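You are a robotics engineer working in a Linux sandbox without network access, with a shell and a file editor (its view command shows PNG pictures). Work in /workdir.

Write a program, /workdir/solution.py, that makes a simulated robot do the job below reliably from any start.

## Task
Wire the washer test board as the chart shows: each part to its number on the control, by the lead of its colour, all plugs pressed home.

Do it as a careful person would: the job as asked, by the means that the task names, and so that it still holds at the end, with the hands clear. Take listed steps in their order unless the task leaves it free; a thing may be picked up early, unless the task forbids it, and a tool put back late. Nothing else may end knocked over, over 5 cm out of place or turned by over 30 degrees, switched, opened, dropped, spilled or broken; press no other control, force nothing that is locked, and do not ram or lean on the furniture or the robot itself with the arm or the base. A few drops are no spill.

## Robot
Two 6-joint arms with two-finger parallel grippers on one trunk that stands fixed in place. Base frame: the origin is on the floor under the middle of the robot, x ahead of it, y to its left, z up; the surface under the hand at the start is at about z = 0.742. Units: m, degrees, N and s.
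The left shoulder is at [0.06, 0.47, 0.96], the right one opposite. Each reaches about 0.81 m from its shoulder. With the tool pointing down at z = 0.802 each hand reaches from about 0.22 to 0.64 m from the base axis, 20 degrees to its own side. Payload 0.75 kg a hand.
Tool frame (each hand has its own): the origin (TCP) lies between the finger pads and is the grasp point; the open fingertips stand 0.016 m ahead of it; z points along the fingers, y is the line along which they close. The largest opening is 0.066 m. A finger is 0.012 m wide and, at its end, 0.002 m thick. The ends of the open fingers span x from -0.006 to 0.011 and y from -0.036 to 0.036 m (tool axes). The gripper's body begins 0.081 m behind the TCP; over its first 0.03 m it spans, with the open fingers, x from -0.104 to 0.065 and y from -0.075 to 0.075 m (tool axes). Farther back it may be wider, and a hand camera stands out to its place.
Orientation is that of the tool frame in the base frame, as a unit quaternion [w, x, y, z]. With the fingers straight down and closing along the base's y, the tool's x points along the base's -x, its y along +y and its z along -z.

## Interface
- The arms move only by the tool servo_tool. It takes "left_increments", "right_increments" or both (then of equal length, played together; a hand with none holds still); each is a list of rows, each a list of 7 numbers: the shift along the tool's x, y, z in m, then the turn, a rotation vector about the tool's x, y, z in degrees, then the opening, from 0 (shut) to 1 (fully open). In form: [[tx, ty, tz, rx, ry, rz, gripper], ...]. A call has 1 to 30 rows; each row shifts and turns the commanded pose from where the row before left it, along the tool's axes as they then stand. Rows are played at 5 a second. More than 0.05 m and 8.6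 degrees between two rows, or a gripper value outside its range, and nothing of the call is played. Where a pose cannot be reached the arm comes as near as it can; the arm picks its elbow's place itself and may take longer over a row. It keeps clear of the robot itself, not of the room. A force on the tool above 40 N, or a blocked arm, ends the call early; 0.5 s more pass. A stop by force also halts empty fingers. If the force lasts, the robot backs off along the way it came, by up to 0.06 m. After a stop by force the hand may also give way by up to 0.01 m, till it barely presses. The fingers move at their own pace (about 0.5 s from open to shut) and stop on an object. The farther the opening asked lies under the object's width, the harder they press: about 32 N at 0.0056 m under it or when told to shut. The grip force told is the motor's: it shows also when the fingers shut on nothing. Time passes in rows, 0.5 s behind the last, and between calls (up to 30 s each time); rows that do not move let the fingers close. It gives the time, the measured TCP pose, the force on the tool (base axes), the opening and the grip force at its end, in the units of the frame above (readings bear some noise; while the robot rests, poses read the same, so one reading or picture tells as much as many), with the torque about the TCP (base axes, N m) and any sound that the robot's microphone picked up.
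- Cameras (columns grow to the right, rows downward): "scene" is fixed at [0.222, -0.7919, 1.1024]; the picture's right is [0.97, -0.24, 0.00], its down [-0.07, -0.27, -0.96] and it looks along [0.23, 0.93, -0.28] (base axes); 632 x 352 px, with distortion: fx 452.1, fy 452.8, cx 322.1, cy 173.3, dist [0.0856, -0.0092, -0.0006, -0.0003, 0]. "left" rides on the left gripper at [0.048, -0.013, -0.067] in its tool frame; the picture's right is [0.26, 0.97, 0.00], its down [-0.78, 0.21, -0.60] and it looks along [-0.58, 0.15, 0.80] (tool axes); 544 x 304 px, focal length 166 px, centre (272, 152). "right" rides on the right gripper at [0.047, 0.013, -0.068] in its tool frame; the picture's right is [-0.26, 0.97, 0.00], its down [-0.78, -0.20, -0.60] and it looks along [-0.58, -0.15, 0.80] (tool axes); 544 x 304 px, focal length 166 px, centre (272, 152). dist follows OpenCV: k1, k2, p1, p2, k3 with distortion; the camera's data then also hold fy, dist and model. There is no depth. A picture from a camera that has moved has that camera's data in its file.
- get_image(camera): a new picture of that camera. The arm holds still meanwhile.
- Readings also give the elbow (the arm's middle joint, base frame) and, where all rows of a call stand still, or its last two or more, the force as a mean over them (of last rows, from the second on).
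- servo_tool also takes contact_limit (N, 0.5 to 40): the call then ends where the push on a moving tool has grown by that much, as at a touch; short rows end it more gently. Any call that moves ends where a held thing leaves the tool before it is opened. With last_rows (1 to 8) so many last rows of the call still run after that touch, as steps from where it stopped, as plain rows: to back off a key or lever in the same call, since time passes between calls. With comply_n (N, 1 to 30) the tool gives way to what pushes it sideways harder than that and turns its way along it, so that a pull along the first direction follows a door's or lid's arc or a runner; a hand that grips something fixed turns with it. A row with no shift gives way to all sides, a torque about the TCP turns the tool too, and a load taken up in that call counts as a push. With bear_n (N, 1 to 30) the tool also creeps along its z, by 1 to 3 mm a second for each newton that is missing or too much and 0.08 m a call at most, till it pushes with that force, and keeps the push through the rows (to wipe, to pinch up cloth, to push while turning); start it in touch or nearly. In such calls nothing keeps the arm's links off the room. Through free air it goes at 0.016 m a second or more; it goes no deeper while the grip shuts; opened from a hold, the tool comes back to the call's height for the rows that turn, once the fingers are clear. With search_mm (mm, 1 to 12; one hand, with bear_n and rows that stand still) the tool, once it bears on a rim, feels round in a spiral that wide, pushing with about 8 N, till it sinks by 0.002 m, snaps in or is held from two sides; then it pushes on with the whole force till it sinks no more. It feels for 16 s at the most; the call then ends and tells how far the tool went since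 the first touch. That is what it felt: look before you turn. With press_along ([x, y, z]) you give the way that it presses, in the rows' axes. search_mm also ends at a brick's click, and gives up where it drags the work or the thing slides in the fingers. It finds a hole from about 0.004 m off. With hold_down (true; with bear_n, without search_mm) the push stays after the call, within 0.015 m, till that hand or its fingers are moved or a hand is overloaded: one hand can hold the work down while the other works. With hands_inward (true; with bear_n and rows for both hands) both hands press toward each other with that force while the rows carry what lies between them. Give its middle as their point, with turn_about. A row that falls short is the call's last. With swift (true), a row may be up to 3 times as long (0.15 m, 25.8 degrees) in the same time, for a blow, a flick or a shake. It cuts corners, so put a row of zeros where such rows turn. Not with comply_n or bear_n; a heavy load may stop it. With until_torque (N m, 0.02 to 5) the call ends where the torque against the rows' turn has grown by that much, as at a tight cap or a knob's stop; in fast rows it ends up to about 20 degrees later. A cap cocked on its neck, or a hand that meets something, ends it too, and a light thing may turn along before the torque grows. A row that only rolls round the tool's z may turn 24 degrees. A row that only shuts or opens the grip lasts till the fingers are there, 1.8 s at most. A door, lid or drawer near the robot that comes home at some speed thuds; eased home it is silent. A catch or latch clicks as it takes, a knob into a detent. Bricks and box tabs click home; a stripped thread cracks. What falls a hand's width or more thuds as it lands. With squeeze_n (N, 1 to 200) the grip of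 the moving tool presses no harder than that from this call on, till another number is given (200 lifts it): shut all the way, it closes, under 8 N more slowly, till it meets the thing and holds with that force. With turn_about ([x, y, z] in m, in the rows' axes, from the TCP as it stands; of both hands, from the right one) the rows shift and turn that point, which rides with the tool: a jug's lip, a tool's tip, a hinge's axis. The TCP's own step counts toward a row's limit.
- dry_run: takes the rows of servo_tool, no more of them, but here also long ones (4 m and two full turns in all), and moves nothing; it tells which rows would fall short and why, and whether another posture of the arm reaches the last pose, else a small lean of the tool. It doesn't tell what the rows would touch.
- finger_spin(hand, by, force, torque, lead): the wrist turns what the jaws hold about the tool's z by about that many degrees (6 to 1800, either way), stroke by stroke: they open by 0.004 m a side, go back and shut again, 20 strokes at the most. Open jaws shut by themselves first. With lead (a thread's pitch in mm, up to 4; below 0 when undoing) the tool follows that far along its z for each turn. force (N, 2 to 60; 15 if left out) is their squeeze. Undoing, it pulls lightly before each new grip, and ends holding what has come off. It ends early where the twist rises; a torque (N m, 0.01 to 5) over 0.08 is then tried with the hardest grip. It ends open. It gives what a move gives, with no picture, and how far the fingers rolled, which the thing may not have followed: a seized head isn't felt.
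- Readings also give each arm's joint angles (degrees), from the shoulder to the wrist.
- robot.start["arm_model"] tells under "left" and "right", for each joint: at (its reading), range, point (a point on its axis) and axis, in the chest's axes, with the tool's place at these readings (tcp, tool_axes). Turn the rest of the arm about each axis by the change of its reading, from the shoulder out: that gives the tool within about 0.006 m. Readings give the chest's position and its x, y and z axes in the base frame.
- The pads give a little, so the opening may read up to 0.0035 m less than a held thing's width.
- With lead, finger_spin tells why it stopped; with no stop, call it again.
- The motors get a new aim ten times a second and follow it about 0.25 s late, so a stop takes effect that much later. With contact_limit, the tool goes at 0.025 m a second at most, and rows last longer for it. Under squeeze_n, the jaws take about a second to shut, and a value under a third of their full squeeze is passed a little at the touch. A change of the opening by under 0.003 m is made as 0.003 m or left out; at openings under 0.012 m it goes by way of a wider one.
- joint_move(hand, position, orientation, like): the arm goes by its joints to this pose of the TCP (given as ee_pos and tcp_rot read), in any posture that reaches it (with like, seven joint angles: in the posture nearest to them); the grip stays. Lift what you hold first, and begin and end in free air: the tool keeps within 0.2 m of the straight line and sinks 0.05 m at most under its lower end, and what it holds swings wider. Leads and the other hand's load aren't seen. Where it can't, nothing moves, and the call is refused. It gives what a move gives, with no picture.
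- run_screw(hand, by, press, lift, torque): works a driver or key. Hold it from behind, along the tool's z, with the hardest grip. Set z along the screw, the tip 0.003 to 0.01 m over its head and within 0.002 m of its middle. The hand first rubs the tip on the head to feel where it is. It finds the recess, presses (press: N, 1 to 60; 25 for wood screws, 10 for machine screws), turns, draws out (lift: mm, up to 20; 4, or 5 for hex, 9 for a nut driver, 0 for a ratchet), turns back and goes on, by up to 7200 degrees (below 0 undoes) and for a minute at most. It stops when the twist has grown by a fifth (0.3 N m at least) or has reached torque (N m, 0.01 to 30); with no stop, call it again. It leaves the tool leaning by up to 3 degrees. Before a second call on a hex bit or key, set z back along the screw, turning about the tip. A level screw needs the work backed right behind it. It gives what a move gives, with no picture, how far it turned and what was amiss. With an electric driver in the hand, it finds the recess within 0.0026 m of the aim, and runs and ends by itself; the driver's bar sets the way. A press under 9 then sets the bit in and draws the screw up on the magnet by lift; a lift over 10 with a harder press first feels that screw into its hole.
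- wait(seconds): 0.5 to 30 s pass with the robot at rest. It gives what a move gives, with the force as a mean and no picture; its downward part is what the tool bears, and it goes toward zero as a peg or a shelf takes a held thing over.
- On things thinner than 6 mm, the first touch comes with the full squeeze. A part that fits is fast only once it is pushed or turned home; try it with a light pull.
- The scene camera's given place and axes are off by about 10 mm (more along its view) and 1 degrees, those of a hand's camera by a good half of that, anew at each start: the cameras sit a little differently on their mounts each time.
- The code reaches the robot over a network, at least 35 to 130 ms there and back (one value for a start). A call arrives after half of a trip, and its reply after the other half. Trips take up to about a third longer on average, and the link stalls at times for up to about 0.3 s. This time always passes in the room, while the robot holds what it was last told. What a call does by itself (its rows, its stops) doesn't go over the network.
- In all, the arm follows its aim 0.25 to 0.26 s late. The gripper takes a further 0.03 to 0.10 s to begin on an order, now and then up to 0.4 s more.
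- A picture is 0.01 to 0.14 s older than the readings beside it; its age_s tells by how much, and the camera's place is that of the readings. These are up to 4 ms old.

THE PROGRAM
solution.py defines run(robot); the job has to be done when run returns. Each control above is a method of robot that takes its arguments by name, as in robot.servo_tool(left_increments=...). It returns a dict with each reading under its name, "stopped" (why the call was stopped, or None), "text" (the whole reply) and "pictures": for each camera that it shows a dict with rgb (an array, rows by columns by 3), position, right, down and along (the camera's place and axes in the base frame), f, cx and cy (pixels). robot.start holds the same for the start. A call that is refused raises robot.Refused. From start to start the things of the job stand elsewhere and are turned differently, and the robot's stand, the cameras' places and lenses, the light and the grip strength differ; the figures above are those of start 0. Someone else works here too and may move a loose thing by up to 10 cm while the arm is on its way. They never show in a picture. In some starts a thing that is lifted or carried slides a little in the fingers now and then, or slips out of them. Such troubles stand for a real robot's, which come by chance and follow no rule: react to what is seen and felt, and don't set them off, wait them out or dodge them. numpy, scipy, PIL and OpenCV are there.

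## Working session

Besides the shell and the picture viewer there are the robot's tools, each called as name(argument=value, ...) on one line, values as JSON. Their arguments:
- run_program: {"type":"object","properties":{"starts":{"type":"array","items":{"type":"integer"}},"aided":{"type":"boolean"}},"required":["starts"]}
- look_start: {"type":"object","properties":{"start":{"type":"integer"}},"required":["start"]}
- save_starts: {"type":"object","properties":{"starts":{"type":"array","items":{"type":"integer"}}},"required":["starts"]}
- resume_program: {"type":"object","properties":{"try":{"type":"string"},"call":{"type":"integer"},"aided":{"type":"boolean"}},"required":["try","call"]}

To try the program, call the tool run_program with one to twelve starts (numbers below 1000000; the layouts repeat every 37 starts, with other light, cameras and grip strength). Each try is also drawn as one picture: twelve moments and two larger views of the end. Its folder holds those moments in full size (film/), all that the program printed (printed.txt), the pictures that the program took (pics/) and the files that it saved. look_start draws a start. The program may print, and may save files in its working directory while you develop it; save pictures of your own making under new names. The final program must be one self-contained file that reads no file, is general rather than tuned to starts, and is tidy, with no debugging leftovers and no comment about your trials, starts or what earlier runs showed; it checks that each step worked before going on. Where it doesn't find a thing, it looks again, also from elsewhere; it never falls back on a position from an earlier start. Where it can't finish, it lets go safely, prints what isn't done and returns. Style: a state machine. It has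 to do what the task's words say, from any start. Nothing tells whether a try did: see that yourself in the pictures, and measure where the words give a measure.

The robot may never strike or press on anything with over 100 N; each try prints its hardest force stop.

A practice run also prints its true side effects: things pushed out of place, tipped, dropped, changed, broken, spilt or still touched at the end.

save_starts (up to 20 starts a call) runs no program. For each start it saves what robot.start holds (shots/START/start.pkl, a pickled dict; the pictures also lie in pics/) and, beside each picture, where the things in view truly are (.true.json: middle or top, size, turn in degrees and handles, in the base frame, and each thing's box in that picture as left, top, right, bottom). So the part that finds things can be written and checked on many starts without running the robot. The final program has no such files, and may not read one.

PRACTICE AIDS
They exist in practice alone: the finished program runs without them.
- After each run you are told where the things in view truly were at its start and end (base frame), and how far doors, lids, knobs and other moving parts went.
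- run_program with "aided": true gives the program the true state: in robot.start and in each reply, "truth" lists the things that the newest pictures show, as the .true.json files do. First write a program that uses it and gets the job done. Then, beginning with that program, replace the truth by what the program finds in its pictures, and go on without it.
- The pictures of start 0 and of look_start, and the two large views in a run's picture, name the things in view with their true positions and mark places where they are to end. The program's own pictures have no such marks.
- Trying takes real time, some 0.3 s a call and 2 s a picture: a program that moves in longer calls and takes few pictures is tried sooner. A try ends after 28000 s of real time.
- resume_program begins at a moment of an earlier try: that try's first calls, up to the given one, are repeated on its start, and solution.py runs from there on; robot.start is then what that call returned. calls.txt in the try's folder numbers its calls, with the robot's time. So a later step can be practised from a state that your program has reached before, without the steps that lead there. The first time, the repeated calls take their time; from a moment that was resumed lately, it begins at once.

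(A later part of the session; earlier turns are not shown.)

```bash
cd /workdir; cat src/40_board.py src/45_rig.py src/60_plugs.py; cat dev/escmain.py; cat dev/ed.py; cat dev/build.py
```

```text
# ---------------------------------------------------------------- the board

# Board frame (mm): origin in the mouth of the middle part's socket, x toward the control, z up.
PART_YS = (144, 72, 0, -72, -144)
CONTROL_X = 134.7
CONTROL_YS = (104, 52, 0, -52, -104)
BOARD_XS, BOARD_YS, BOARD_Z, TABLE_Z = (-67.5, 169.1), (-187.7, 187.7), -33.5, -45.5


def add_mouth(outline, x, y):
    outline.patch((x - 3.6, x + 3.6), (y - 6.7, y + 6.7), 0, 2, 1, 1.5)


def board_outline():
    outline = Outline()
    outline.box(BOARD_XS, BOARD_YS, (TABLE_Z, BOARD_Z), 5, 0.5)
    outline.box((103.1, 156.4), (-134.2, 134.2), (BOARD_Z, 0), 3, 0.7)
    for y in CONTROL_YS:
        add_mouth(outline, CONTROL_X, y)
    for y in PART_YS:
        add_mouth(outline, 0, y)
        outline.box((-12.7, 12.7), (y - 14.7, y + 14.7), (BOARD_Z, 0), 3)
        outline.patch((-65.5, -52.7), (y - 33.5, y + 33.5), BOARD_Z, 5, -1, 0.5)
        outline.solid((-44, -13), (y - 22, y + 22), (BOARD_Z, -5))
    return outline


def board_swatches():
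    """Groups of points with the colour they should show (wood, red, blue), and their weights."""
    ys, xs = np.linspace(-175, 175, 15), np.linspace(-40, 155, 8)
    groups = [(lattice((30, 60, 90), ys, [BOARD_Z]), 0, 2), (lattice(xs, (-178, 178), [BOARD_Z]), 0, 2),
              (lattice(xs, (-199, 199), [TABLE_Z]), 0, -1), (lattice([-79], ys, [TABLE_Z]), 0, -1),
              (lattice((112, 148), ys[2:-2], [0]), 0, -1), (lattice((-6, 6), PART_YS, [0]), 0, -1),
              (lattice((-32, -24), (9, 17), [0]), 1, 1), (lattice((-32, -24), (-9, -17), [0]), 2, 1)]
    points = np.vstack([group for group, _, _ in groups]) * MM
    weights = np.vstack([np.tile(np.eye(3)[colour] * weight / len(group), (len(group), 1))
                         for group, colour, weight in groups])
    return points, weights


BOARD = board_outline()


def fit_board(view, rough, doubt):
    """The board's pose in the camera, near a rough one; and the fit."""
    spread = np.diag([MM] * 3 + [0.4 * DEG] * 3) * doubt
    spread[:3, 3:] = np.cross(place(inverse(rough)), spread[3:, 3:]).T
    fit = fit_edges([view], BOARD, lambda _, values: rough @ twist(values), spread, (3 + 2 * doubt, 4, 3))
    return rough @ twist(fit.values), fit


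def is_crossed(view, board, socket):
    """Whether something coloured or black, such as a lead, lies where a plug in this socket would sit."""
    points = lattice(np.arange(-8, 8.5), np.arange(-10, 10.5), [1])
    points = points[(np.abs(points[:, :2]) > [6.5, 8.5]).any(1)] + [*socket, 0]
    pixels = view.pixels(carry(board, points * MM))
    pixels = pixels[sample(view.clear, pixels) > 0.99]
    if not len(pixels):
        return False
    light, chroma = sample(view.light, pixels), sample(view.chroma, pixels)
    return np.mean((norm(chroma) > 0.4) | (light < np.percentile(light, 80) - 1)) > 0.04


def find_board(view):
    """Search a whole picture for the board; gives its pose in the camera."""
    red, blue = view.chroma[..., 0], view.chroma[..., 1]
    wood = ramp(0.6 * red - 0.8 * blue, 0.2, 0.4) * ramp(red, 0.75, 0.55) * ramp(red, 0.02, 0.1)
    colours = cv2.GaussianBlur(np.dstack([wood, ramp(red, 0.5, 0.8), ramp(blue - red, 0.4, 0.8)]), (0, 0), 2)
    points, weights = board_swatches()
    to_camera = inverse(view.pose)

    def score(values):
        return (sample(colours, view.project(carry(to_camera @ twist(values), points))) * weights).sum((1, 2))

    grid = lattice(np.arange(0.22, 0.62, 0.012), np.arange(-0.26, 0.26, 0.012), [0.785], [0], [0],
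                   np.arange(-20, 21, 10) * DEG)
    spread = np.array([8 * MM] * 3 + [3 * DEG] * 3)
    found, _ = climb(score, grid[np.argsort(-score(grid))[:6]], spread, rounds=10, brood=100)
    fits = []
    for rough in to_camera @ twist(found[:3]):
        fit = fit_edges([view], BOARD, lambda _, values: rough @ twist(values), np.diag(spread), (10, 5, 3))
        fits.append((rough @ twist(fit.values), fit.share))
    return max(fits, key=lambda fit: fit[1])[0]


# ---------------------------------------------------------------- calibration

class Rig:
    """The arms' true geometry and the board's place, as all pictures of the board so far tell them."""

    # For each arm: offsets of the joints' readings, of its foot and of its tool.
    SPREAD = np.array([[1.5, 0.7, 0.7, 3, 2, 2.5], [3 * MM] * 3 + [DEG] * 3, [MM] * 3 + [0.5 * DEG] * 3])

    def __init__(self):
        self.errors = {hand: np.zeros((3, 6)) for hand in HANDS}
        self.sightings = {hand: [] for hand in HANDS}
        self.mount = {}
        self.board = None

    def foot(self, hand):
        return shift(SHOULDER[hand]) @ twist(self.errors[hand][1]) @ shift(-SHOULDER[hand])

    def tool(self, hand, joints):
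        """The tool's true pose at these readings."""
        return self.foot(hand) @ forward(hand, joints + self.errors[hand][0]) @ twist(self.errors[hand][2])

    def joints(self, hand, poses):
        """The readings at which the tool truly has these poses."""
        plain = inverse(self.foot(hand)) @ poses @ inverse(twist(self.errors[hand][2]))
        return solve(hand, plain) - self.errors[hand][0]

    def learn(self, view, rough=None, doubt=1.0):
        """Calibrate by a view if it shows the board well; tells whether it did."""
        seen, fit = fit_board(view, inverse(view.pose) @ self.board if rough is None else rough, doubt)
        if fit.share < 0.5 or fit.met < 40:
            return False
        covariance = 4 * inverse(fit.information + np.eye(6)) + np.diag([0.4 * MM] * 3 + [0.1 * DEG] * 3) ** 2
        self.sightings[view.hand].append((view.joints, seen, np.linalg.cholesky(inverse(covariance)).T))
        if self.board is None:
            self.board = view.pose @ seen
        self.adjust()
        return True

    def adjust(self):
        data = {hand: [np.array(part) for part in zip(*rows)] for hand, rows in self.sightings.items() if rows}

        def misses(values):
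            self.board = shift(values[:3] * MM) @ turn(Z, values[3])
            self.errors = dict(zip(HANDS, values[4:].reshape(2, 3, 6) * self.SPREAD))
            parts = [values[4:]]
            for hand, (joints, seen, whitening) in data.items():
                gaps = untwist(inverse(self.board) @ self.tool(hand, joints) @ self.mount[hand] @ seen)
                parts.append((whitening @ gaps[..., None]).ravel())
            return np.concatenate(parts)

        errors = np.array([self.errors[hand] for hand in HANDS]) / self.SPREAD
        start = np.r_[place(self.board) / MM, heading(self.board[:, 0]), errors.ravel()]
        misses(least_squares(misses, start, loss="soft_l1", f_scale=2, ftol=1e-4, max_nfev=30).x)


# ---------------------------------------------------------------- seeing the plugs

# Plug frame (mm): origin in the middle of the body, z toward the metal tip, y along the wide side.
BODY = np.array([6, 9, 12])
TIP = np.array([3, 6, 21])
# The middle of the fingers' pads in the tool frame.
PAD = np.array([3.5, 0, 11]) * MM
# For each colour: its direction in the chroma plane, and where it begins to count and counts in full.
HUES = {"red": (-5, 0.2, 0.65), "green": (-143, 0.12, 0.55), "blue": (133, 0.2, 0.55), "yellow": (-82, 0.3, 0.8)}


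def plug_outline(with_tip):
    outline = Outline()
    outline.box(*((-half, half) for half in BODY - 0.3), 1.5)
    if with_tip:
        outline.box((-TIP[0], TIP[0]), (-TIP[1], TIP[1]), (BODY[2], TIP[2]), 1.2)
    return outline


def plug_probes():
    """Pairs of points on and around a plug: sideways (in its half widths, plus mm), along it, toward the eye."""
    body, beside = ([(*aside, z, 0) for z in (-7, 0, 7)] for aside in ((0.5, 0), (1, 2.5)))
    tip, around = [(0.2, 0, 17.5, 2)], [(0.6, 3.5, 19, 0), (0, 3, 26.5, 0), (1, 0, -18, 0)]
    cable, verge = ([(0, step, z, 0) for z in (-19, -24, -29, -34)] for step in (0, 5.5))
    return np.array(body + beside + tip + around + cable + verge)[:, None] * [[1, 1, 1, 1], [-1, -1, 1, 1]]


PLUG, PLUG_BODY = plug_outline(True), plug_outline(False)
PROBES = plug_probes().reshape(-1, 4)


def likeness(view, colour):
    """For each pixel: how much it looks like this colour's lead, and a tint that speaks against that."""
    if colour not in view.maps:
        if colour in HUES:
            angle, low, high = HUES[colour]
            along, across = np.moveaxis(view.chroma @ turn(Z, angle)[:2, :2], -1, 0)
            layers = ramp(along - 1.2 * np.abs(across), low, high), np.zeros_like(along)
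        else:
            layers = 5.5 - view.light, ramp(norm(view.chroma), 0.2, 0.5)
        view.maps = {colour: np.dstack(layers).astype(np.float32)}
    return view.maps[colour]


def plug_contrast(views, colour, poses):
    """How well a plug at each pose stands out in the views, up to 1: by its tip, sides, ends and cable."""
    total, weight = np.zeros((5, len(poses))), 0.5
    for view in views:
        in_camera = inverse(view.pose) @ poses
        eyes = place(inverse(in_camera))
        toward = unit(eyes * [1, 1, 0])[:, None]
        aside = np.cross(Z, toward)
        widths = (np.abs(aside) @ BODY * PROBES[:, 0] + PROBES[:, 1])[..., None]
        pixels = view.project(carry(in_camera, (widths * aside + PROBES[:, 2:3] * Z + PROBES[:, 3:] * toward) * MM))
        values, tint = sample(likeness(view, colour), pixels).T.reshape(2, -1, 2, len(poses))
        body, beside, (tip,), (by_tip, ahead, behind), cable, verge = np.split(values, [3, 6, 7, 10, 14])
        sides, rear = (np.maximum(step, -0.4 * step).mean(0) for step in (body - beside, body[0] - behind))
        cues = [body.min((0, 1)) - tip.max(0), *(sides + by_tip - tip), rear + (ahead - tip).mean(0),
                np.minimum(cable - verge, 0.6).mean((0, 1)) + np.maximum((cable - verge).min(1), 0).mean(0)]
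        cues = np.tanh(2.5 * (cues - body.std((0, 1)))) - tint[[0, 1, 2, 6]].mean((0, 1))
        weights = ramp(sample(view.clear, pixels[:, :14]).mean(1), 0.6, 1)
        weights *= np.minimum(1, 0.22 * norm(eyes[:, :2]) / norm(eyes) ** 2) ** 2
        total, weight = total + weights * cues, weight + weights
    return (total / weight).mean(0) - (total / weight).std(0) / 2


def fit_plug(views, pose, spread, reaches=(5, 3)):
    """Lay the plug's edges on the views, each of which may be a little off; gives the pose and the fit."""
    def in_camera(view, values):
        first = 6 + 2 * views.index(view)
        drift = np.c_[values[:, first:first + 2], np.zeros(len(values))]
        return shift(drift) @ inverse(view.pose) @ pose @ twist(values[:, :6])

    fit = fit_edges(views, PLUG, in_camera, np.diag([*spread] + [0.6 * MM] * 2 * len(views)), reaches)
    return pose @ twist(fit.values[:6]), fit


def fit_held(views, tool, held):
    """The pose in the tool's frame of a plug between the pads, where it can slide and pivot; and the fit."""
    closing = np.abs(held[1, :3])
    spread = np.r_[(2 - 1.7 * closing ** 2) * MM, (0.5 + 4 * closing + 4 * closing[:2].min() * Z) * DEG]
    found = []
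    for changes in (lattice((0, 4, -4), [0], [0]), lattice([0], (0, 5, -5), np.arange(-60, 61, 12)),
                    lattice([0], (0, 8, -8), wrap(np.arange(72, 290, 12)))):
        for across, along, angle in changes:
            start = shift(PAD + across * MM * X) @ turn(Y, angle) @ shift(-PAD) @ held @ shift(along * MM * Z)
            pose, fit = fit_plug(views, tool @ start, spread, (9, 4, 3))
            found.append((fit.share - (abs(across) + abs(along)) / 300 - abs(angle) / 1500, pose, fit))
        _, pose, fit = max(found, key=lambda entry: entry[0])
        if fit.share > (0.57 if len(found) < 4 else 0.47):
            break
    return inverse(tool) @ pose, fit


def seat_gap(view, board, socket):
    """How far a plug stands above its home in this socket; None if the view does not show one there."""
    pivot = inverse(view.pose) @ board @ shift(np.array([*socket, -4]) * MM)
    spread = np.diag([0.4 * MM, 0.4 * MM, 3 * MM] + [2 * DEG] * 3)
    fit = fit_edges([view], PLUG_BODY, lambda _, values: pivot @ twist(values) @ shift(17.5 * MM * Z), spread, (7, 4, 3))
    note("seat", socket, fit.values[2] / MM + 1.5, fit.share)  #D
    return fit.values[2] + 1.5 * MM if fit.share > 0.42 else None


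def views_of(views, position, most=5):
    """The nearest views that show a place."""
    shown = [view for view in views if sample(view.clear, view.pixels(position[None]))[0] > 0.99]
    return sorted(shown, key=lambda view: norm(place(view.pose) - position))[:most]


def locate_plug(views, colour, guess):
    """The pose of a loose plug near a guess, and how sure that is."""
    spread = np.array([2 * MM] * 3 + [8 * DEG] * 2 + [0])
    found, _ = climb(lambda values: plug_contrast(views, colour, guess @ twist(values)), np.zeros((2, 6)), spread)
    poses, fits = zip(*(fit_plug(views, rough @ turn(Z, roll), [2 * MM] * 3 + [7 * DEG] * 2 + [14 * DEG], (6, 4, 3))
                        for rough in (guess, guess @ twist(found[0])) for roll in (0, 45, 90, 135)))
    sureness = 0.7 * np.array([fit.share for fit in fits]) + 0.3 * plug_contrast(views, colour, np.array(poses))
    return poses[sureness.argmax()], sureness.max()


def plug_guesses(views, colour, board, likely):
    """Poses of what may be loose plugs, the best first, from blobs in the views laid onto level planes."""
    xs, ys = np.arange(-170, 330, 4), np.arange(-480, 480, 4)
    blobs = []
    for level in (7, 18, 30, 52):
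        points = carry(board, lattice(xs, ys, [TABLE_Z + level]) * MM).reshape(len(xs), len(ys), 3)
        total, weight = 0, 1e-6
        for view in views:
            pixels, sight = view.pixels(points), place(view.pose) - points
            weights = sample(view.clear, pixels) * (0.2 * sight[..., 2] / (sight ** 2).sum(-1)) ** 2
            total, weight = total + weights[..., None] * sample(likeness(view, colour), pixels), weight + weights
        spot, ground = (cv2.GaussianBlur(total, (0, 0), size) / cv2.GaussianBlur(weight, (0, 0), size)[..., None]
                        for size in (0.8, 4))
        strength = np.tanh(5 * (spot - ground)[..., 0]) * (1 - spot[..., 1]) * ramp(weight, 0.05, 0.8)
        blobs.append(np.c_[points[strength > 0.1], strength[strength > 0.1]])
    blobs = np.vstack(blobs)
    if not len(blobs):
        return []

    def score(poses):
        return plug_contrast(views, colour, poses) * likely(place(poses))

    places = blobs[np.argsort(-blobs[:, 3] * likely(blobs[:, :3]))[:1200], :3]
    starts = shift(places)[:, None] @ turn(Z, np.arange(0, 360, 10)) @ turn(Y, (-92, -125) * 18)
    scores = np.array([plug_contrast(views, colour, poses) for poses in starts.swapaxes(0, 1)]) * likely(places)
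    starts = spaced(starts.reshape(-1, 4, 4)[np.argsort(-scores.T.ravel())[:500]], 12 * MM)[:24]
    found, scores = climb(lambda values: score(twist(values)), untwist(starts),
                          np.array([2.5 * MM] * 3 + [14 * DEG] * 3), brood=40)
    return spaced(twist(found), 14 * MM)[:min(5, (scores > 0.25).sum())]


def spaced(poses, distance):
    """The plug poses without those whose ends both lie this near to an earlier one's."""
    ends, kept = carry(poses, np.outer([1, -1], BODY * Z * MM)), [0]
    for index in range(1, len(poses)):
        if norm(ends[kept] - ends[index]).max(1).min() > distance:
            kept.append(index)
    return poses[kept]
def _esc(s):
    a=s.arms
    hand=min(HANDS,key=lambda h:-apart(a.pose(h),s.rest_pose(h))[0])
    for h in HANDS: a.aim[h]=a.joints(h)
    low=s.plan.socket_pose(SOCK,0.005)@s.plan.insertion(SOCK)[1]
    if not a.grips(hand): a.opening[hand]=GAP
    for x,y,yaw,tilt in DODGES:
        p=put(turn(Z,yaw)@low@turn(Y,-tilt),place(low)+s.rig.board[:3,:3]@[x,y,0.04])
        try:
            a.move({hand:[low]+[s.plan.ease(hand,p,0.01,10) for p in (p,shift(0.13*Z)@p)]},0.5,contact_limit=20);note('free',x,y,yaw,tilt);break
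        except Mishap: note('held',x,y,yaw,tilt,place(a.pose(hand)-low)/MM)
Job.find=Job.recover=Job.choose=Job.check=_esc;Job.report=lambda s:None
def sub(p,*pairs):
    p='/workdir/src/'+p;s=open(p).read()
    for a,b in pairs:
        assert s.count(a)==1,(p,a,s.count(a))
        s=s.replace(a,b)
    open(p,'w').write(s)
def between(p,a,b,new):
    p='/workdir/src/'+p;s=open(p).read();i=s.index(a);j=s.index(b,i+1) if b else len(s)
    open(p,'w').write(s[:i]+new+s[j:])
"""build solution.py from src/*.py; --debug (log), --main file, --set 'code', --resume run_dir index (state at or before log index)"""
import sys,glob,pickle
a=sys.argv[1:]
src=''.join(open(f).read() for f in sorted(glob.glob('/workdir/src/*.py')))
if '--main' in a: src+='\n\n'+open(a[a.index('--main')+1]).read()
if '--set' in a: src+='\n\n'+a[a.index('--set')+1]+'\n'
if '--resume' in a:
    i=a.index('--resume');L,N=pickle.load(open(a[i+1]+'/log.pkl','rb'))
    st=[n for n in N if n[0]=='state' and n[2]<=int(a[i+2])][-1]
    src+='\nRESUME=%r\n'%((st[1],st[3]),);print('resume state',st[1],'log index',st[2])
if '--debug' in a: src+='\n\n'+open('/workdir/dev/debug.py').read()
else: src=''.join(l for l in src.splitlines(True) if not l.rstrip().endswith('#D'))
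open('/workdir/solution.py','w').write(src)
compile(src,'solution.py','exec')
print(len(src.splitlines()),'lines')
```

```bash
cd /workdir; cat src/20_edges.py src/30_camera.py; cat dev/debug.py
```

```text
# ---------------------------------------------------------------- fitting models to pictures

def sample(image, pixels):
    """The image at pixel positions (... x 2), interpolated; zero outside it."""
    grid = np.clip(pixels, -9, 9999).astype(np.float32).reshape(-1, pixels.shape[-2], 2)
    values = cv2.remap(image, grid, None, cv2.INTER_LINEAR)
    return values.reshape(pixels.shape[:-1] + image.shape[2:])


class Outline:
    """Points along the edges of a rigid thing, and the boxes that can hide them."""

    def __init__(self):
        self.rows = np.zeros((0, 10))
        self.solids = np.zeros((0, 2, 3))

    def line(self, start, end, spacing, dark=(0, 0, 0), weight=1.0):
        """An edge (mm); dark points to its darker side, where that is known."""
        start, end = np.array(start, float), np.array(end, float)
        count = max(1, round(norm(end - start) / spacing))
        step = (end - start) / count
        rows = [np.r_[(start + (i + 0.5) * step) * MM, step * MM, np.array(dark) * MM, weight]
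                for i in range(count)]
        self.rows = np.vstack([self.rows, rows])

    def patch(self, xs, ys, z, spacing, darkness=0, weight=1.0):
        """A level rectangle that is darker (1) or lighter (-1) than its ground."""
        for i, inward in ((0, darkness), (1, -darkness)):
            self.line((xs[i], ys[0], z), (xs[i], ys[1], z), spacing, inward * X, weight)
            self.line((xs[0], ys[i], z), (xs[1], ys[i], z), spacing, inward * Y, weight)

    def solid(self, xs, ys, zs):
        corners = np.array([xs, ys, zs], float).T + [[0.05], [-0.05]]
        self.solids = np.vstack([self.solids, [corners * MM]])

    def box(self, xs, ys, zs, spacing, weight=1.0):
        for z in zs:
            self.patch(xs, ys, z, spacing, weight=weight)
        for x, y in lattice(xs, ys):
            self.line((x, y, zs[0]), (x, y, zs[1]), spacing, weight=weight)
        self.solid(xs, ys, zs)

    def hidden(self, points, eye):
        """Which points lie behind one of the solids, seen from the eye."""
        rays = (eye - points + 1e-9)[:, None, None]
        spans = (self.solids[None] - points[:, None, None]) / rays
        enter, leave = spans.min(2).max(-1), spans.max(2).min(-1)
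        return ((enter < leave) & (leave > 0) & (enter < 1)).any(1)


def find_edges(view, pixels, normals, darker, reach, keep=4):
    """Offsets and strengths of the sharpest edges across each pixel."""
    steps = np.arange(-reach - 1, reach + 1.1, 0.5)
    track = pixels[:, None] + steps[:, None] * normals[:, None]
    aside = (normals[:, ::-1] * [1, -1])[:, None]
    profile = sum(sample(view.rgb, track + k * aside) for k in (-1, 0, 1)) / 3
    slope = profile[:, 2:] - profile[:, :-2]
    size = norm(slope)
    before, peak, after = size[:, :-2], size[:, 1:-1], size[:, 2:]
    contrast = norm(slope[:, 1:-1] / (profile[:, 2:-2] + 25))
    strength = contrast ** 2 / (contrast ** 2 + 0.1 ** 2)
    strength *= (peak > before) & (peak >= after) & (sample(view.clear, track[:, 2:-2]) > 0.99)
    strength *= slope[:, 1:-1].sum(-1) * darker[:, None] <= 0
    offset = steps[2:-2] + 0.25 * (after - before) / np.maximum(2 * peak - before - after, 1e-6)
    best = np.argsort(-strength, 1)[:, :keep]
    return np.clip(np.take_along_axis(offset, best, 1), -99, 99), np.take_along_axis(strength, best, 1)


def edge_terms(view, outline, poses, reach):
    """Edge candidates for the visible outline at poses[0], and how it moves with the other poses."""
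    points = outline.rows[:, :3]
    pixels = view.project(carry(poses[0], points))
    shown = (sample(view.clear, pixels) > 0.99) & ~outline.hidden(points, place(inverse(poses[0])))
    if not shown.any():
        return None
    rows, points, pixels = outline.rows[shown], points[shown], pixels[shown]
    along = view.project(carry(poses[0], points + rows[:, 3:6] * 0.1)) - pixels
    normals = unit(along[:, ::-1] * [1, -1])
    darkward = view.project(carry(poses[0], points + rows[:, 6:9] * 0.1)) - pixels
    darker = np.sign((darkward * normals).sum(1).round(6))
    moves = ((view.project(carry(poses[1:], points)) - pixels) * normals).sum(-1).T
    weights = rows[:, 9] * np.minimum(1, 4 * norm(along))
    return (moves, weights, *find_edges(view, pixels, normals, darker, reach))


class Fit:
    """Parameters of a model, the share of its edges that were met, and what those tell."""

    def __init__(self, values, share=0.0, met=0.0, information=None):
        self.values, self.share, self.met, self.information = values, share, met, information


def fit_edges(views, outline, in_camera, spread, reaches, start=None, tries=40):
    """Lay an outline on the edges of the views.

    in_camera(view, values) gives the model's poses in the camera for rows of parameters, which are
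    expected about zero with the covariance spread @ spread.T.
    """
    count = spread.shape[1]
    state = np.zeros(count) if start is None else np.linalg.lstsq(spread, start, rcond=None)[0]
    random = np.random.default_rng(0)
    for reach in reaches:
        nudged = (state + np.vstack([np.zeros(count), np.eye(count) * 0.01])) @ spread.T
        terms = [edge_terms(view, outline, in_camera(view, nudged), reach) for view in views]
        terms = [term for term in terms if term]
        if not terms:
            return Fit(spread @ state)
        moves, weights, offsets, strengths = (np.concatenate(part) for part in zip(*terms))
        moves = moves / 0.01
        steps = random.normal(size=(tries, count)) * np.linspace(0, 1.5, tries)[:, None]
        steps /= np.maximum(1, np.abs(steps @ moves.T).mean(1) * 2 / reach)[:, None]
        for blur in np.r_[np.geomspace(max(1, reach / 4), 0.7, 8), 0.7, 0.7]:
            misses = offsets - (steps @ moves.T)[..., None]
            votes = strengths * np.exp(-0.5 * np.minimum((misses / blur) ** 2, 60))
            belief = votes * (0.5 * weights / blur ** 2 / (votes.sum(-1) + 0.2))[..., None]
            information = (moves.T * belief.sum(-1)[:, None]) @ moves
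            pull = (belief * misses).sum(-1) @ moves - (state + steps)
            steps += np.linalg.solve(information + np.eye(count), pull[..., None])[..., 0]
        met = votes.max(-1) @ weights
        best = np.argmax(met - 0.5 * norm(state + steps) ** 2)
        state, tries = state + steps[best], max(4, tries // 4)
    scale = np.linalg.pinv(spread)
    return Fit(spread @ state, met[best] / weights.sum(), met[best], scale.T @ information[best] @ scale)


def climb(score, starts, spread, rounds=6, brood=60):
    """Random hill climbing from each row of starts; gives the rows and scores, best first."""
    random = np.random.default_rng(0)
    rows = np.arange(len(starts))
    for size in np.geomspace(1, 0.25, rounds):
        steps = random.normal(size=(len(starts), brood, len(spread))) * spread * size
        steps[:, 0] = 0
        trials = starts[:, None] + steps
        scores = score(trials.reshape(-1, len(spread))).reshape(-1, brood)
        starts = trials[rows, scores.argmax(1)]
    order = np.argsort(-scores.max(1))
    return starts[order], scores.max(1)[order]


# ---------------------------------------------------------------- hand cameras

# Convex pieces of one finger: tool x, distance from the gripping face, tool z (mm).
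FINGER_PIECES = [
    [(8.5, 0, 16.8), (-0.5, -0.5, 15.5), (8.5, 2, 16), (-25, 6, -50), (-24, 7, -56), (20, 4.5, -38),
     (20, 25.5, -38), (-25, 25.5, -50), (19.5, 7, -57)],
    [(x, y, z) for x, z in ((19.5, -37), (24.2, -41.9), (26.4, -44.6), (27.5, -47.1), (27.6, -50.3),
                            (26.3, -53.2), (24.2, -55.6), (19.5, -57.5)) for y in (5.5, 26)],
    [(x, y, z) for x in (19.5, -19) for y in (7, 26) for z in (-56, -74)],
]


def finger_outline(gap, length):
    """The ends of both fingers, and their outer edges over the given share of their length."""
    outline = Outline()
    for side in (1, -1):
        for start, end, share, dark in (((8.5, 1.7, 16), (17.9, 21.1, -30), length, -X),
                                        ((-0.5, -0.3, 15.2), (-22, 5.7, -42), length, side * Y),
                                        ((-0.5, -0.3, 15.5), (8.5, 0, 16.8), 1, -Z)):
            start, end = ((np.array(point) + Y * gap / MM / 2) * [1, side, 1] for point in (start, end))
            outline.line(start, start + (end - start) * share, 1.5, dark)
    return outline


def picture_pose(picture):
    pose = shift(picture["position"])
    axes = np.array([picture["right"], picture["down"], picture["along"]]).T
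    pose[:3, :3] = Rotation.from_matrix(axes).as_matrix()
    return pose


class View:
    """One picture of a hand camera, with the state of its arm."""

    def __init__(self, picture, hand, joints, gap):
        self.hand, self.joints, self.gap = hand, joints, gap
        self.focal = picture["f"]
        self.centre = np.array([picture["cx"], picture["cy"]]) - 0.5
        self.rgb = cv2.GaussianBlur(np.asarray(picture["rgb"], np.float32), (0, 0), 0.6)
        self.clear = np.pad(np.ones(np.array(self.rgb.shape[:2]) - 6, np.float32), 3)
        self.pose = self.told_pose = picture_pose(picture)
        logs = np.log(self.rgb + 8)
        self.light = logs.mean(-1)
        self.chroma = logs[..., ::2] - logs[..., 1:2]
        self.chroma -= self.grey_point()
        self.maps = {}

    def grey_point(self):
        """The colour cast: the commonest nearly neutral chroma."""
        chroma = self.chroma[::4, ::4][self.light[::4, ::4] > 4]
        grey = np.zeros(2, np.float32)
        for width in (0.15, 0.12, 0.1, 0.08, 0.08):
            weights = np.exp(-0.5 * (norm(chroma - grey) / width) ** 2)
            grey = weights @ chroma / (weights.sum() + 1)
        return grey

    def project(self, points):
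        """Pixels of points in the camera's frame; those behind it land far outside."""
        depth = points[..., 2:]
        return np.where(depth > 0, points[..., :2], 1) / np.maximum(depth, 1e-4) * self.focal + self.centre

    def pixels(self, points):
        return self.project(carry(inverse(self.pose), points))

    def rays(self, pixels):
        flat = (pixels - self.centre) / self.focal
        return unit(np.c_[flat, np.ones(len(flat))]) @ self.pose[:3, :3].T

    def mask_fingers(self, mount):
        covered = np.zeros(self.clear.shape, np.uint8)
        for piece in FINGER_PIECES:
            for side in (1, -1):
                points = carry(inverse(mount), (np.array(piece) * MM + Y * self.gap / 2) * [1, side, 1])
                points[:, 2] = np.maximum(points[:, 2], MM)
                cv2.fillConvexPoly(covered, cv2.convexHull(self.project(points).round().astype(np.int32)), 1)
        self.clear *= 1 - cv2.dilate(covered, np.ones((5, 5), np.uint8))


def fit_mount(views, mount):
    """The camera's true pose in the tool frame, from the open fingers' edges; and the fit's share."""
    spread = np.diag([5 * MM] * 3 + [0.5 * DEG] * 3)

    def in_camera(_, values):
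        return inverse(mount @ twist(values))

    tips, whole = (finger_outline(views[0].gap, length) for length in (0.5, 1))
    starts = lattice(*[(-8, 0, 8)] * 3, [0], [0], [0]) * MM
    rough = (fit_edges(views, tips, in_camera, spread, (20, 8), start).values for start in starts)
    fit = max((fit_edges(views, whole, in_camera, spread, (6, 3), start) for start in rough), key=lambda fit: fit.share)
    return mount @ twist(fit.values), fit.share
import pickle as _pk, time as _tm, zlib as _zl
_run=run
NOTES=[]
TRACE=[]
def note(*a):
    f=lambda x:('%.3g'%x if isinstance(x,float) else '['+' '.join('%.1f'%v if abs(v)<20 else '%.0f'%v for v in x)+']' if isinstance(x,np.ndarray) else str(x))
    t=[o['time'] for _,_,o in SPY.log if 'time' in o][-1]
    TRACE.append('%d t%.0f '%(len(SPY.log)-1,t)+' '.join(map(f,a)))
def mmdeg(T): return untwist(T)/([MM]*3+[DEG]*3)
def shot(tag,views,pose):
    for v in views: NOTES.append(('shot',tag,v.index,inverse(v.pose)@pose,v.pose))
def snap(job,name):
    NOTES.append(('state',name,len(SPY.log)-1,_pk.dumps(dict(rig=vars(job.rig),arms={k:v for k,v in vars(job.arms).items() if k in('aim','slack','opening')},job={k:v for k,v in vars(job).items() if k not in('rig','arms','plan','views')}))))
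class _Spy:
    def __init__(s,r): s.r=r;s.start=r.start;s.Refused=r.Refused;s.log=[('start',{},r.start)]
    def __getattr__(s,n):
        f=getattr(s.r,n)
        def g(**k):
            try: o=f(**k)
            except s.Refused as e:
                s.log.append((n,dict(k),{'refused':str(e)}));raise
            s.log.append((n,dict(k),o));return o
        return g
def run(robot):
    np.set_printoptions(suppress=True,linewidth=220,precision=3)
    spy=_Spy(robot);t=_tm.time();c=_tm.process_time()
    globals()['SPY']=spy
    try: _run(spy)
    finally:
        L=[]
        for n,k,o in spy.log:
            o=dict(o)
            if o.get('pictures'): o['pictures']={c_:dict(p,rgb=cv2.imencode('.png',np.asarray(p['rgb']))[1]) for c_,p in o['pictures'].items()}
            L.append((n,k,o))
        open('trace.txt','w').write('\n'.join(TRACE)+'\n')
        _pk.dump((L,NOTES),open('log.pkl','wb'))
        print('real %.0f s, cpu %.0f s, pics %d'%(_tm.time()-t,_tm.process_time()-c,sum(n=='get_image' for n,_,_ in L)))
def resume(job,robot):
    if 'RESUME' not in globals(): return None
    name,blob=RESUME;d=_pk.loads(blob)
    vars(job.rig).update(d['rig']);vars(job.arms).update(d['arms']);seated=d['job'].pop('seated');vars(job).update(d['job']);job.seated.update(seated);job.views=[]
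    return getattr(job,name)
```

```bash
cd /workdir; for f in stats final picks tr truth calls pic load presses; do echo "#### $f"; cat dev/$f.py; done
```

```text
#### stats
"""stats.py runglob: per-socket summary"""
import sys,glob,re
for d in sorted(sum((glob.glob('/workdir/runs/'+g) for g in sys.argv[1:]),[])):
    try: T=open(d+'/trace.txt').read().splitlines()
    except: continue
    o=''
    for l in T:
        w=l.split()
        if len(w)<3: continue
        k=w[2]
        if k=='=====': o+=' |'+w[0]+w[3][:3]+('P' if '(0,' in l else 'C')+':'
        elif k=='seen': o+='s' if '|' in o else ''
        elif k=='pick': o+='p'
        elif k=='shut': g=float(w[4]);o+='W' if 14<g<18.4 else 'A' if 18.4<g<22.5 and abs(float(w[-1]))>15 and abs(float(w[-1]))<50 else 'N' if 8<g<=14 else '(%.0f)'%g
        elif k=='meet': o+='m'
        elif k=='hover': o+='h'
        elif k=='pressed': o+=('S' if 'search' in l else '' if float(w[3])<10 else '.')+('!' if 'True' in l else '')
        elif k=='crossed': o+='x'
        elif k=='seat': o+='<%.1f%s>'%(float(w[-2]),'' if float(w[-1])>.42 else '?')
        elif k=='inspected': o+=' I%s '%w[3]
        elif k=='MISHAP': o+='#'
        elif k=='no': o+='X'
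    print(d[14:],re.sub('s{4,}',lambda m:'s%d'%len(m[0]),o))
#### final
"""final.py runs: last true place of each plug relative to its nearest socket (needs aided run)"""
exec(open('/workdir/dev/load.py').read())
for d in sorted(sum((glob.glob('/workdir/runs/'+g) for g in sys.argv[1:]),[])):
    L,N=pickle.load(open(d+'/log.pkl','rb'));B=inverse(pickle.loads([n for n in N if n[0]=='state'][-1][3])['rig']['board'])
    last={};z0=min(t['centre'][2] for t in L[0][2]['truth'] if 'plug' in t['name'])
    for n,k,o in L:
        for t in o.get('truth') or []:
            if 'plug' in t['name']:
                p=(B@np.r_[t['centre'],1])[:3]/MM
                for s in SOCKETS[t['name'].split()[0]]:
                    if norm(p[:2]-s)<8 and p[2]<20: last[t['name'][:3]+'PC'[s[0]>0]]=(round((t['centre'][2]-z0)/MM),t.get('tilt'));tt=t
    print(d[14:],*[f'{k}{v[0]}/{v[1]:.0f}' for k,v in last.items()])
print(tt)
#### picks
"""picks.py runglob: bad or leaned picks"""
import sys,glob,re
n=0
for d in sorted(sum((glob.glob('/workdir/runs/'+g) for g in sys.argv[1:]),[])):
    T=[l for l in open(d+'/trace.txt').read().splitlines() if len(l.split())>2]
    for i,l in enumerate(T):
        w=l.split()
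        if w[2]=='pick' and T[i+1].split()[2]!='pick':
            n+=1;j=i+1+(T[i+1].split()[2]=='blocked');v=T[j].split()
            ok=v[2]=='shut' and 8<float(v[4])<18.4 and T[j+1].split()[2]=='held' and 'MISHAP' not in ''.join(T[j+1:j+5])
            if not ok or 14<abs(float(v[-1]))<76:
                m=re.findall(r'\[[^]]*\]',l)
                print(d[14:17],d[23:],w[0],w[3][0],'s',w[4],'c',w[5],m[0],m[1],'B' if j>i+1 else '','OK ' if ok else 'BAD',' '.join(v[4:])[:40])
print(n)
#### tr
"""tr.py run a b : trace lines with true plug places (board frame) of the colour in work"""
import sys,pickle,numpy as np
run,a,b='/workdir/runs/'+sys.argv[1],int(sys.argv[2]),int(sys.argv[3])
L,N=pickle.load(open(run+'/log.pkl','rb'));B=np.linalg.inv(pickle.loads([n for n in N if n[0]=='state'][-1][3])['rig']['board'])
for l in open(run+'/trace.txt'):
    w=l.split();i=int(w[0])
    if w[2] in('=====','seen'): c=w[3]
    if a<=i<=b and w[2] not in('board','survey'):
        t=''
        if w[2]=='seen':
            P={tuple(t['centre']):t for j in (i,i-2) for t in L[j][2].get('truth') or [] if t['name']==c+' plug'}
            t=' TRUE '+' '.join('%s t%d'%((B@np.r_[k,1]*1000)[:3].round().astype(int),t.get('tilt',0)) for k,t in P.items())
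        print(l.strip()[:150].replace('; the commanded pose','')+t)
#### truth
"""truth.py run colour a b : true places (board frame) per call"""
exec(open('/workdir/dev/load.py').read())
run,c=sys.argv[1:3]
L,N=pickle.load(open(f'/workdir/runs/{run}/log.pkl','rb'));B=np.linalg.inv(pickle.loads([n for n in N if n[0]=='state'][-1][3])['rig']['board']);last=None
for i in range(int(sys.argv[3]),int(sys.argv[4])+1):
    n,k,o=L[i];s=' '.join('%s%s'%(t['name'].split()[1][0],(B@np.r_[t['centre'],1]*1000)[:3].round().astype(int)) for t in o.get('truth') or [] if t['name'].startswith(c))
    if s!=last: print(i,n[:5],s)
    last=s
#### calls
"""calls.py run hand a b : tool pose (program's board frame), force, gap per call"""
exec(open('/workdir/dev/load.py').read())
run,h=sys.argv[1:3]
L,N=pickle.load(open(f'/workdir/runs/{run}/log.pkl','rb'))
for i in range(int(sys.argv[3]),int(sys.argv[4])+1):
    n,k,o=L[i]
    if h+'_increments' not in k: continue
    rig=Rig();vars(rig).update(pickle.loads([n for n in N if n[0]=='state' and n[2]<=i][-1][3])['rig'])
    j=np.delete(o[h+'_joint angles'],2);T=inverse(rig.board)@rig.tool(h,j)
    print(i,len(k[h+'_increments']),(place(T)*1000).round(1),'z',T[:3,2].round(2),'F',np.round(o[h+'_contact_force']),'gap %.1f/%.0f'%(o[h+'_finger_gap']*1000,k[h+'_increments'][-1][6]*66),j.round(),(o['stopped'] or '')[:17],*[l for l in o['text'].splitlines() if 'heard' in l])
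#### pic
"""pic.py out cols scale crop run:idx ... : raw pictures by log index (last picture at or before idx)"""
exec(open('/workdir/dev/load.py').read())
out,cols,s,crop=sys.argv[1],int(sys.argv[2]),float(sys.argv[3]),[int(v) for v in sys.argv[4].split(',')];ims=[];C={}
for a in sys.argv[5:]:
    if ':' in a: run,a=a.split(':')
    if run not in C: C={run:pickle.load(open(f'runs/{run}/log.pkl','rb'))[0]}
    L=C[run];i=int(a)
    while not L[i][2].get('pictures'): i-=1
    c,p=list(L[i][2]['pictures'].items())[-1];im=cv2.imdecode(p['rgb'],1)[crop[1]:crop[3],crop[0]:crop[2],::-1]
    im=((im/255)**.7*255).astype(np.uint8)
    ims.append(label(cv2.resize(im,None,fx=s,fy=s,interpolation=cv2.INTER_CUBIC),f'{run[9:]}:{i} {c[0]}'))
mont(ims,out,cols)
#### load
"""dev helper: exec all src files into this namespace, plus drawing helpers"""
import glob,pickle,sys,time,json,os
sys.path.insert(0,'/workdir/dev')
for _f in sorted(glob.glob('/workdir/src/*.py')):
    exec(compile(open(_f).read(),_f,'exec'))
from mont import mont
np.set_printoptions(suppress=True,linewidth=220,precision=3)
def read_pose(d,h):
    q=d[h+'_tcp_rot'];T=shift(d[h+'_ee_pos']);T[:3,:3]=Rotation.from_quat([q[1],q[2],q[3],q[0]]).as_matrix();return T
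def canvas(v,s=2,gamma=.7):
    im=((np.clip(v.rgb,0,255)/255)**gamma*255).astype(np.uint8)[...,::-1]
    return cv2.resize(im,None,fx=s,fy=s,interpolation=cv2.INTER_CUBIC)
def dots(im,px,s=2,col=(0,255,0),r=1):
    for p in px:
        if abs(p).max()<3000: cv2.circle(im,(int(round(((p[0]+.5)*s-.5)*4)),int(round(((p[1]+.5)*s-.5)*4))),int(r*4),col,-1,cv2.LINE_AA,2)
    return im
def draw(im,v,outline,T,s=2,col=(0,255,0),r=.7):
    P=outline.rows[:,:3];px=v.project(carry(T,P))
    ok=(sample(v.clear,px)>.99)&~outline.hidden(P,place(inverse(T)))
    return dots(im,px[ok],s,col,r)
def label(im,t,y=14): cv2.putText(im,t,(3,y),0,.5,(0,0,0),3);cv2.putText(im,t,(3,y),0,.5,(0,255,255),1);return im
def load_log(run):
    L,N=pickle.load(open(f'{run}/log.pkl','rb'))
    for n,k,o in L:
        for p in (o.get('pictures') or {}).values(): p['rgb']=cv2.imdecode(p['rgb'],1)
    return L,N
def log_pics(L):
    """(call index, hand, picture, last reading, truth)"""
    last=None
    for i,(n,k,o) in enumerate(L):
        if 'left_ee_pos' in o: last=o
        for c,p in (o.get('pictures') or {}).items():
            if c!='scene': yield i,c,p,last,o.get('truth')
def log_view(c,p,last):
    a=Arms.__new__(Arms);a.reply=last
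    return View(p,c,a.joints(c),a.gap(c))
def dataset(s):
    """calibrated views and true plugs of a collector run"""
    if s in (0,3,4,6,21,35):
        L,N=load_log(f'runs/018_start{s}');rig=Rig();rig.mount,rig.errors,rig.sightings,rig.board=N[0]
    else:
        L,N=load_log(f'runs/017_start{s}');rig=Rig();rig.mount,_,obs=pickle.load(open('dev/calib1.pkl','rb'))[s]
        for x in obs: rig.sightings[x[1]].append((x[2],x[3],np.linalg.cholesky(np.linalg.inv(np.linalg.inv(x[4])*4+np.diag([.4*MM]*3+[.1*DEG]*3)**2)).T))
        x=obs[1];rig.board=forward(x[1],x[2])@rig.mount[x[1]]@x[3];rig.adjust()
    V=[];T={}
    for i,c,p,last,tr in log_pics(L):
        v=log_view(c,p,last);v.mask_fingers(rig.mount[c]);v.pose=rig.tool(c,v.joints)@rig.mount[c];v.i=i;V.append(v)
        for t in tr or []:
            if 'plug' in t['name']: T[t['name'].split()[0],tuple(np.round(t['centre'],2))]=shift(t['centre'])@turn(Z,t['yaw']+90)@turn(Y,90)@shift(-.0005*Z)
    return rig,V,[(k[0],P) for k,P in T.items()]
SETS=(0,3,4,6,21,35,2,8,18,1)
#### presses
import sys,glob,re,numpy as np
vec=lambda l:[np.array(x.split(),float) for x in re.findall(r'\[([^\]]*)\]',l)]
for d in sorted(sum((glob.glob('/workdir/runs/'+g) for g in sys.argv[1:]),[])):
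    o='';print(d[14:],end='')
    for l in open(d+'/trace.txt'):
        w=l.split();k=w[2];t=float(w[1][1:])
        if k=='=====': name=w[3][:3]+('P' if '(0,' in l else 'C')+w[-1][0]
        if k=='held': held=l.split('moved')[0].split()[-1];share=l.split('[')[0].split()[-2]
        if k=='hover': print(f'\n{w[0]} {name} a{float(held):.0f} s{float(share)*100:.0f}',end='')
        if k=='pressed':
            v=vec(l)[0]
            print(' %.1f'%v[2]+('!' if 'True' in l else '')+('(%.0f,%.0f)'%tuple(v[:2]) if w[3]=='9' else '')+('S%.0f'%(t-t0) if 'search' in l else ''),end='')
        if k in('pressed','hover'): t0=t
    print()
```

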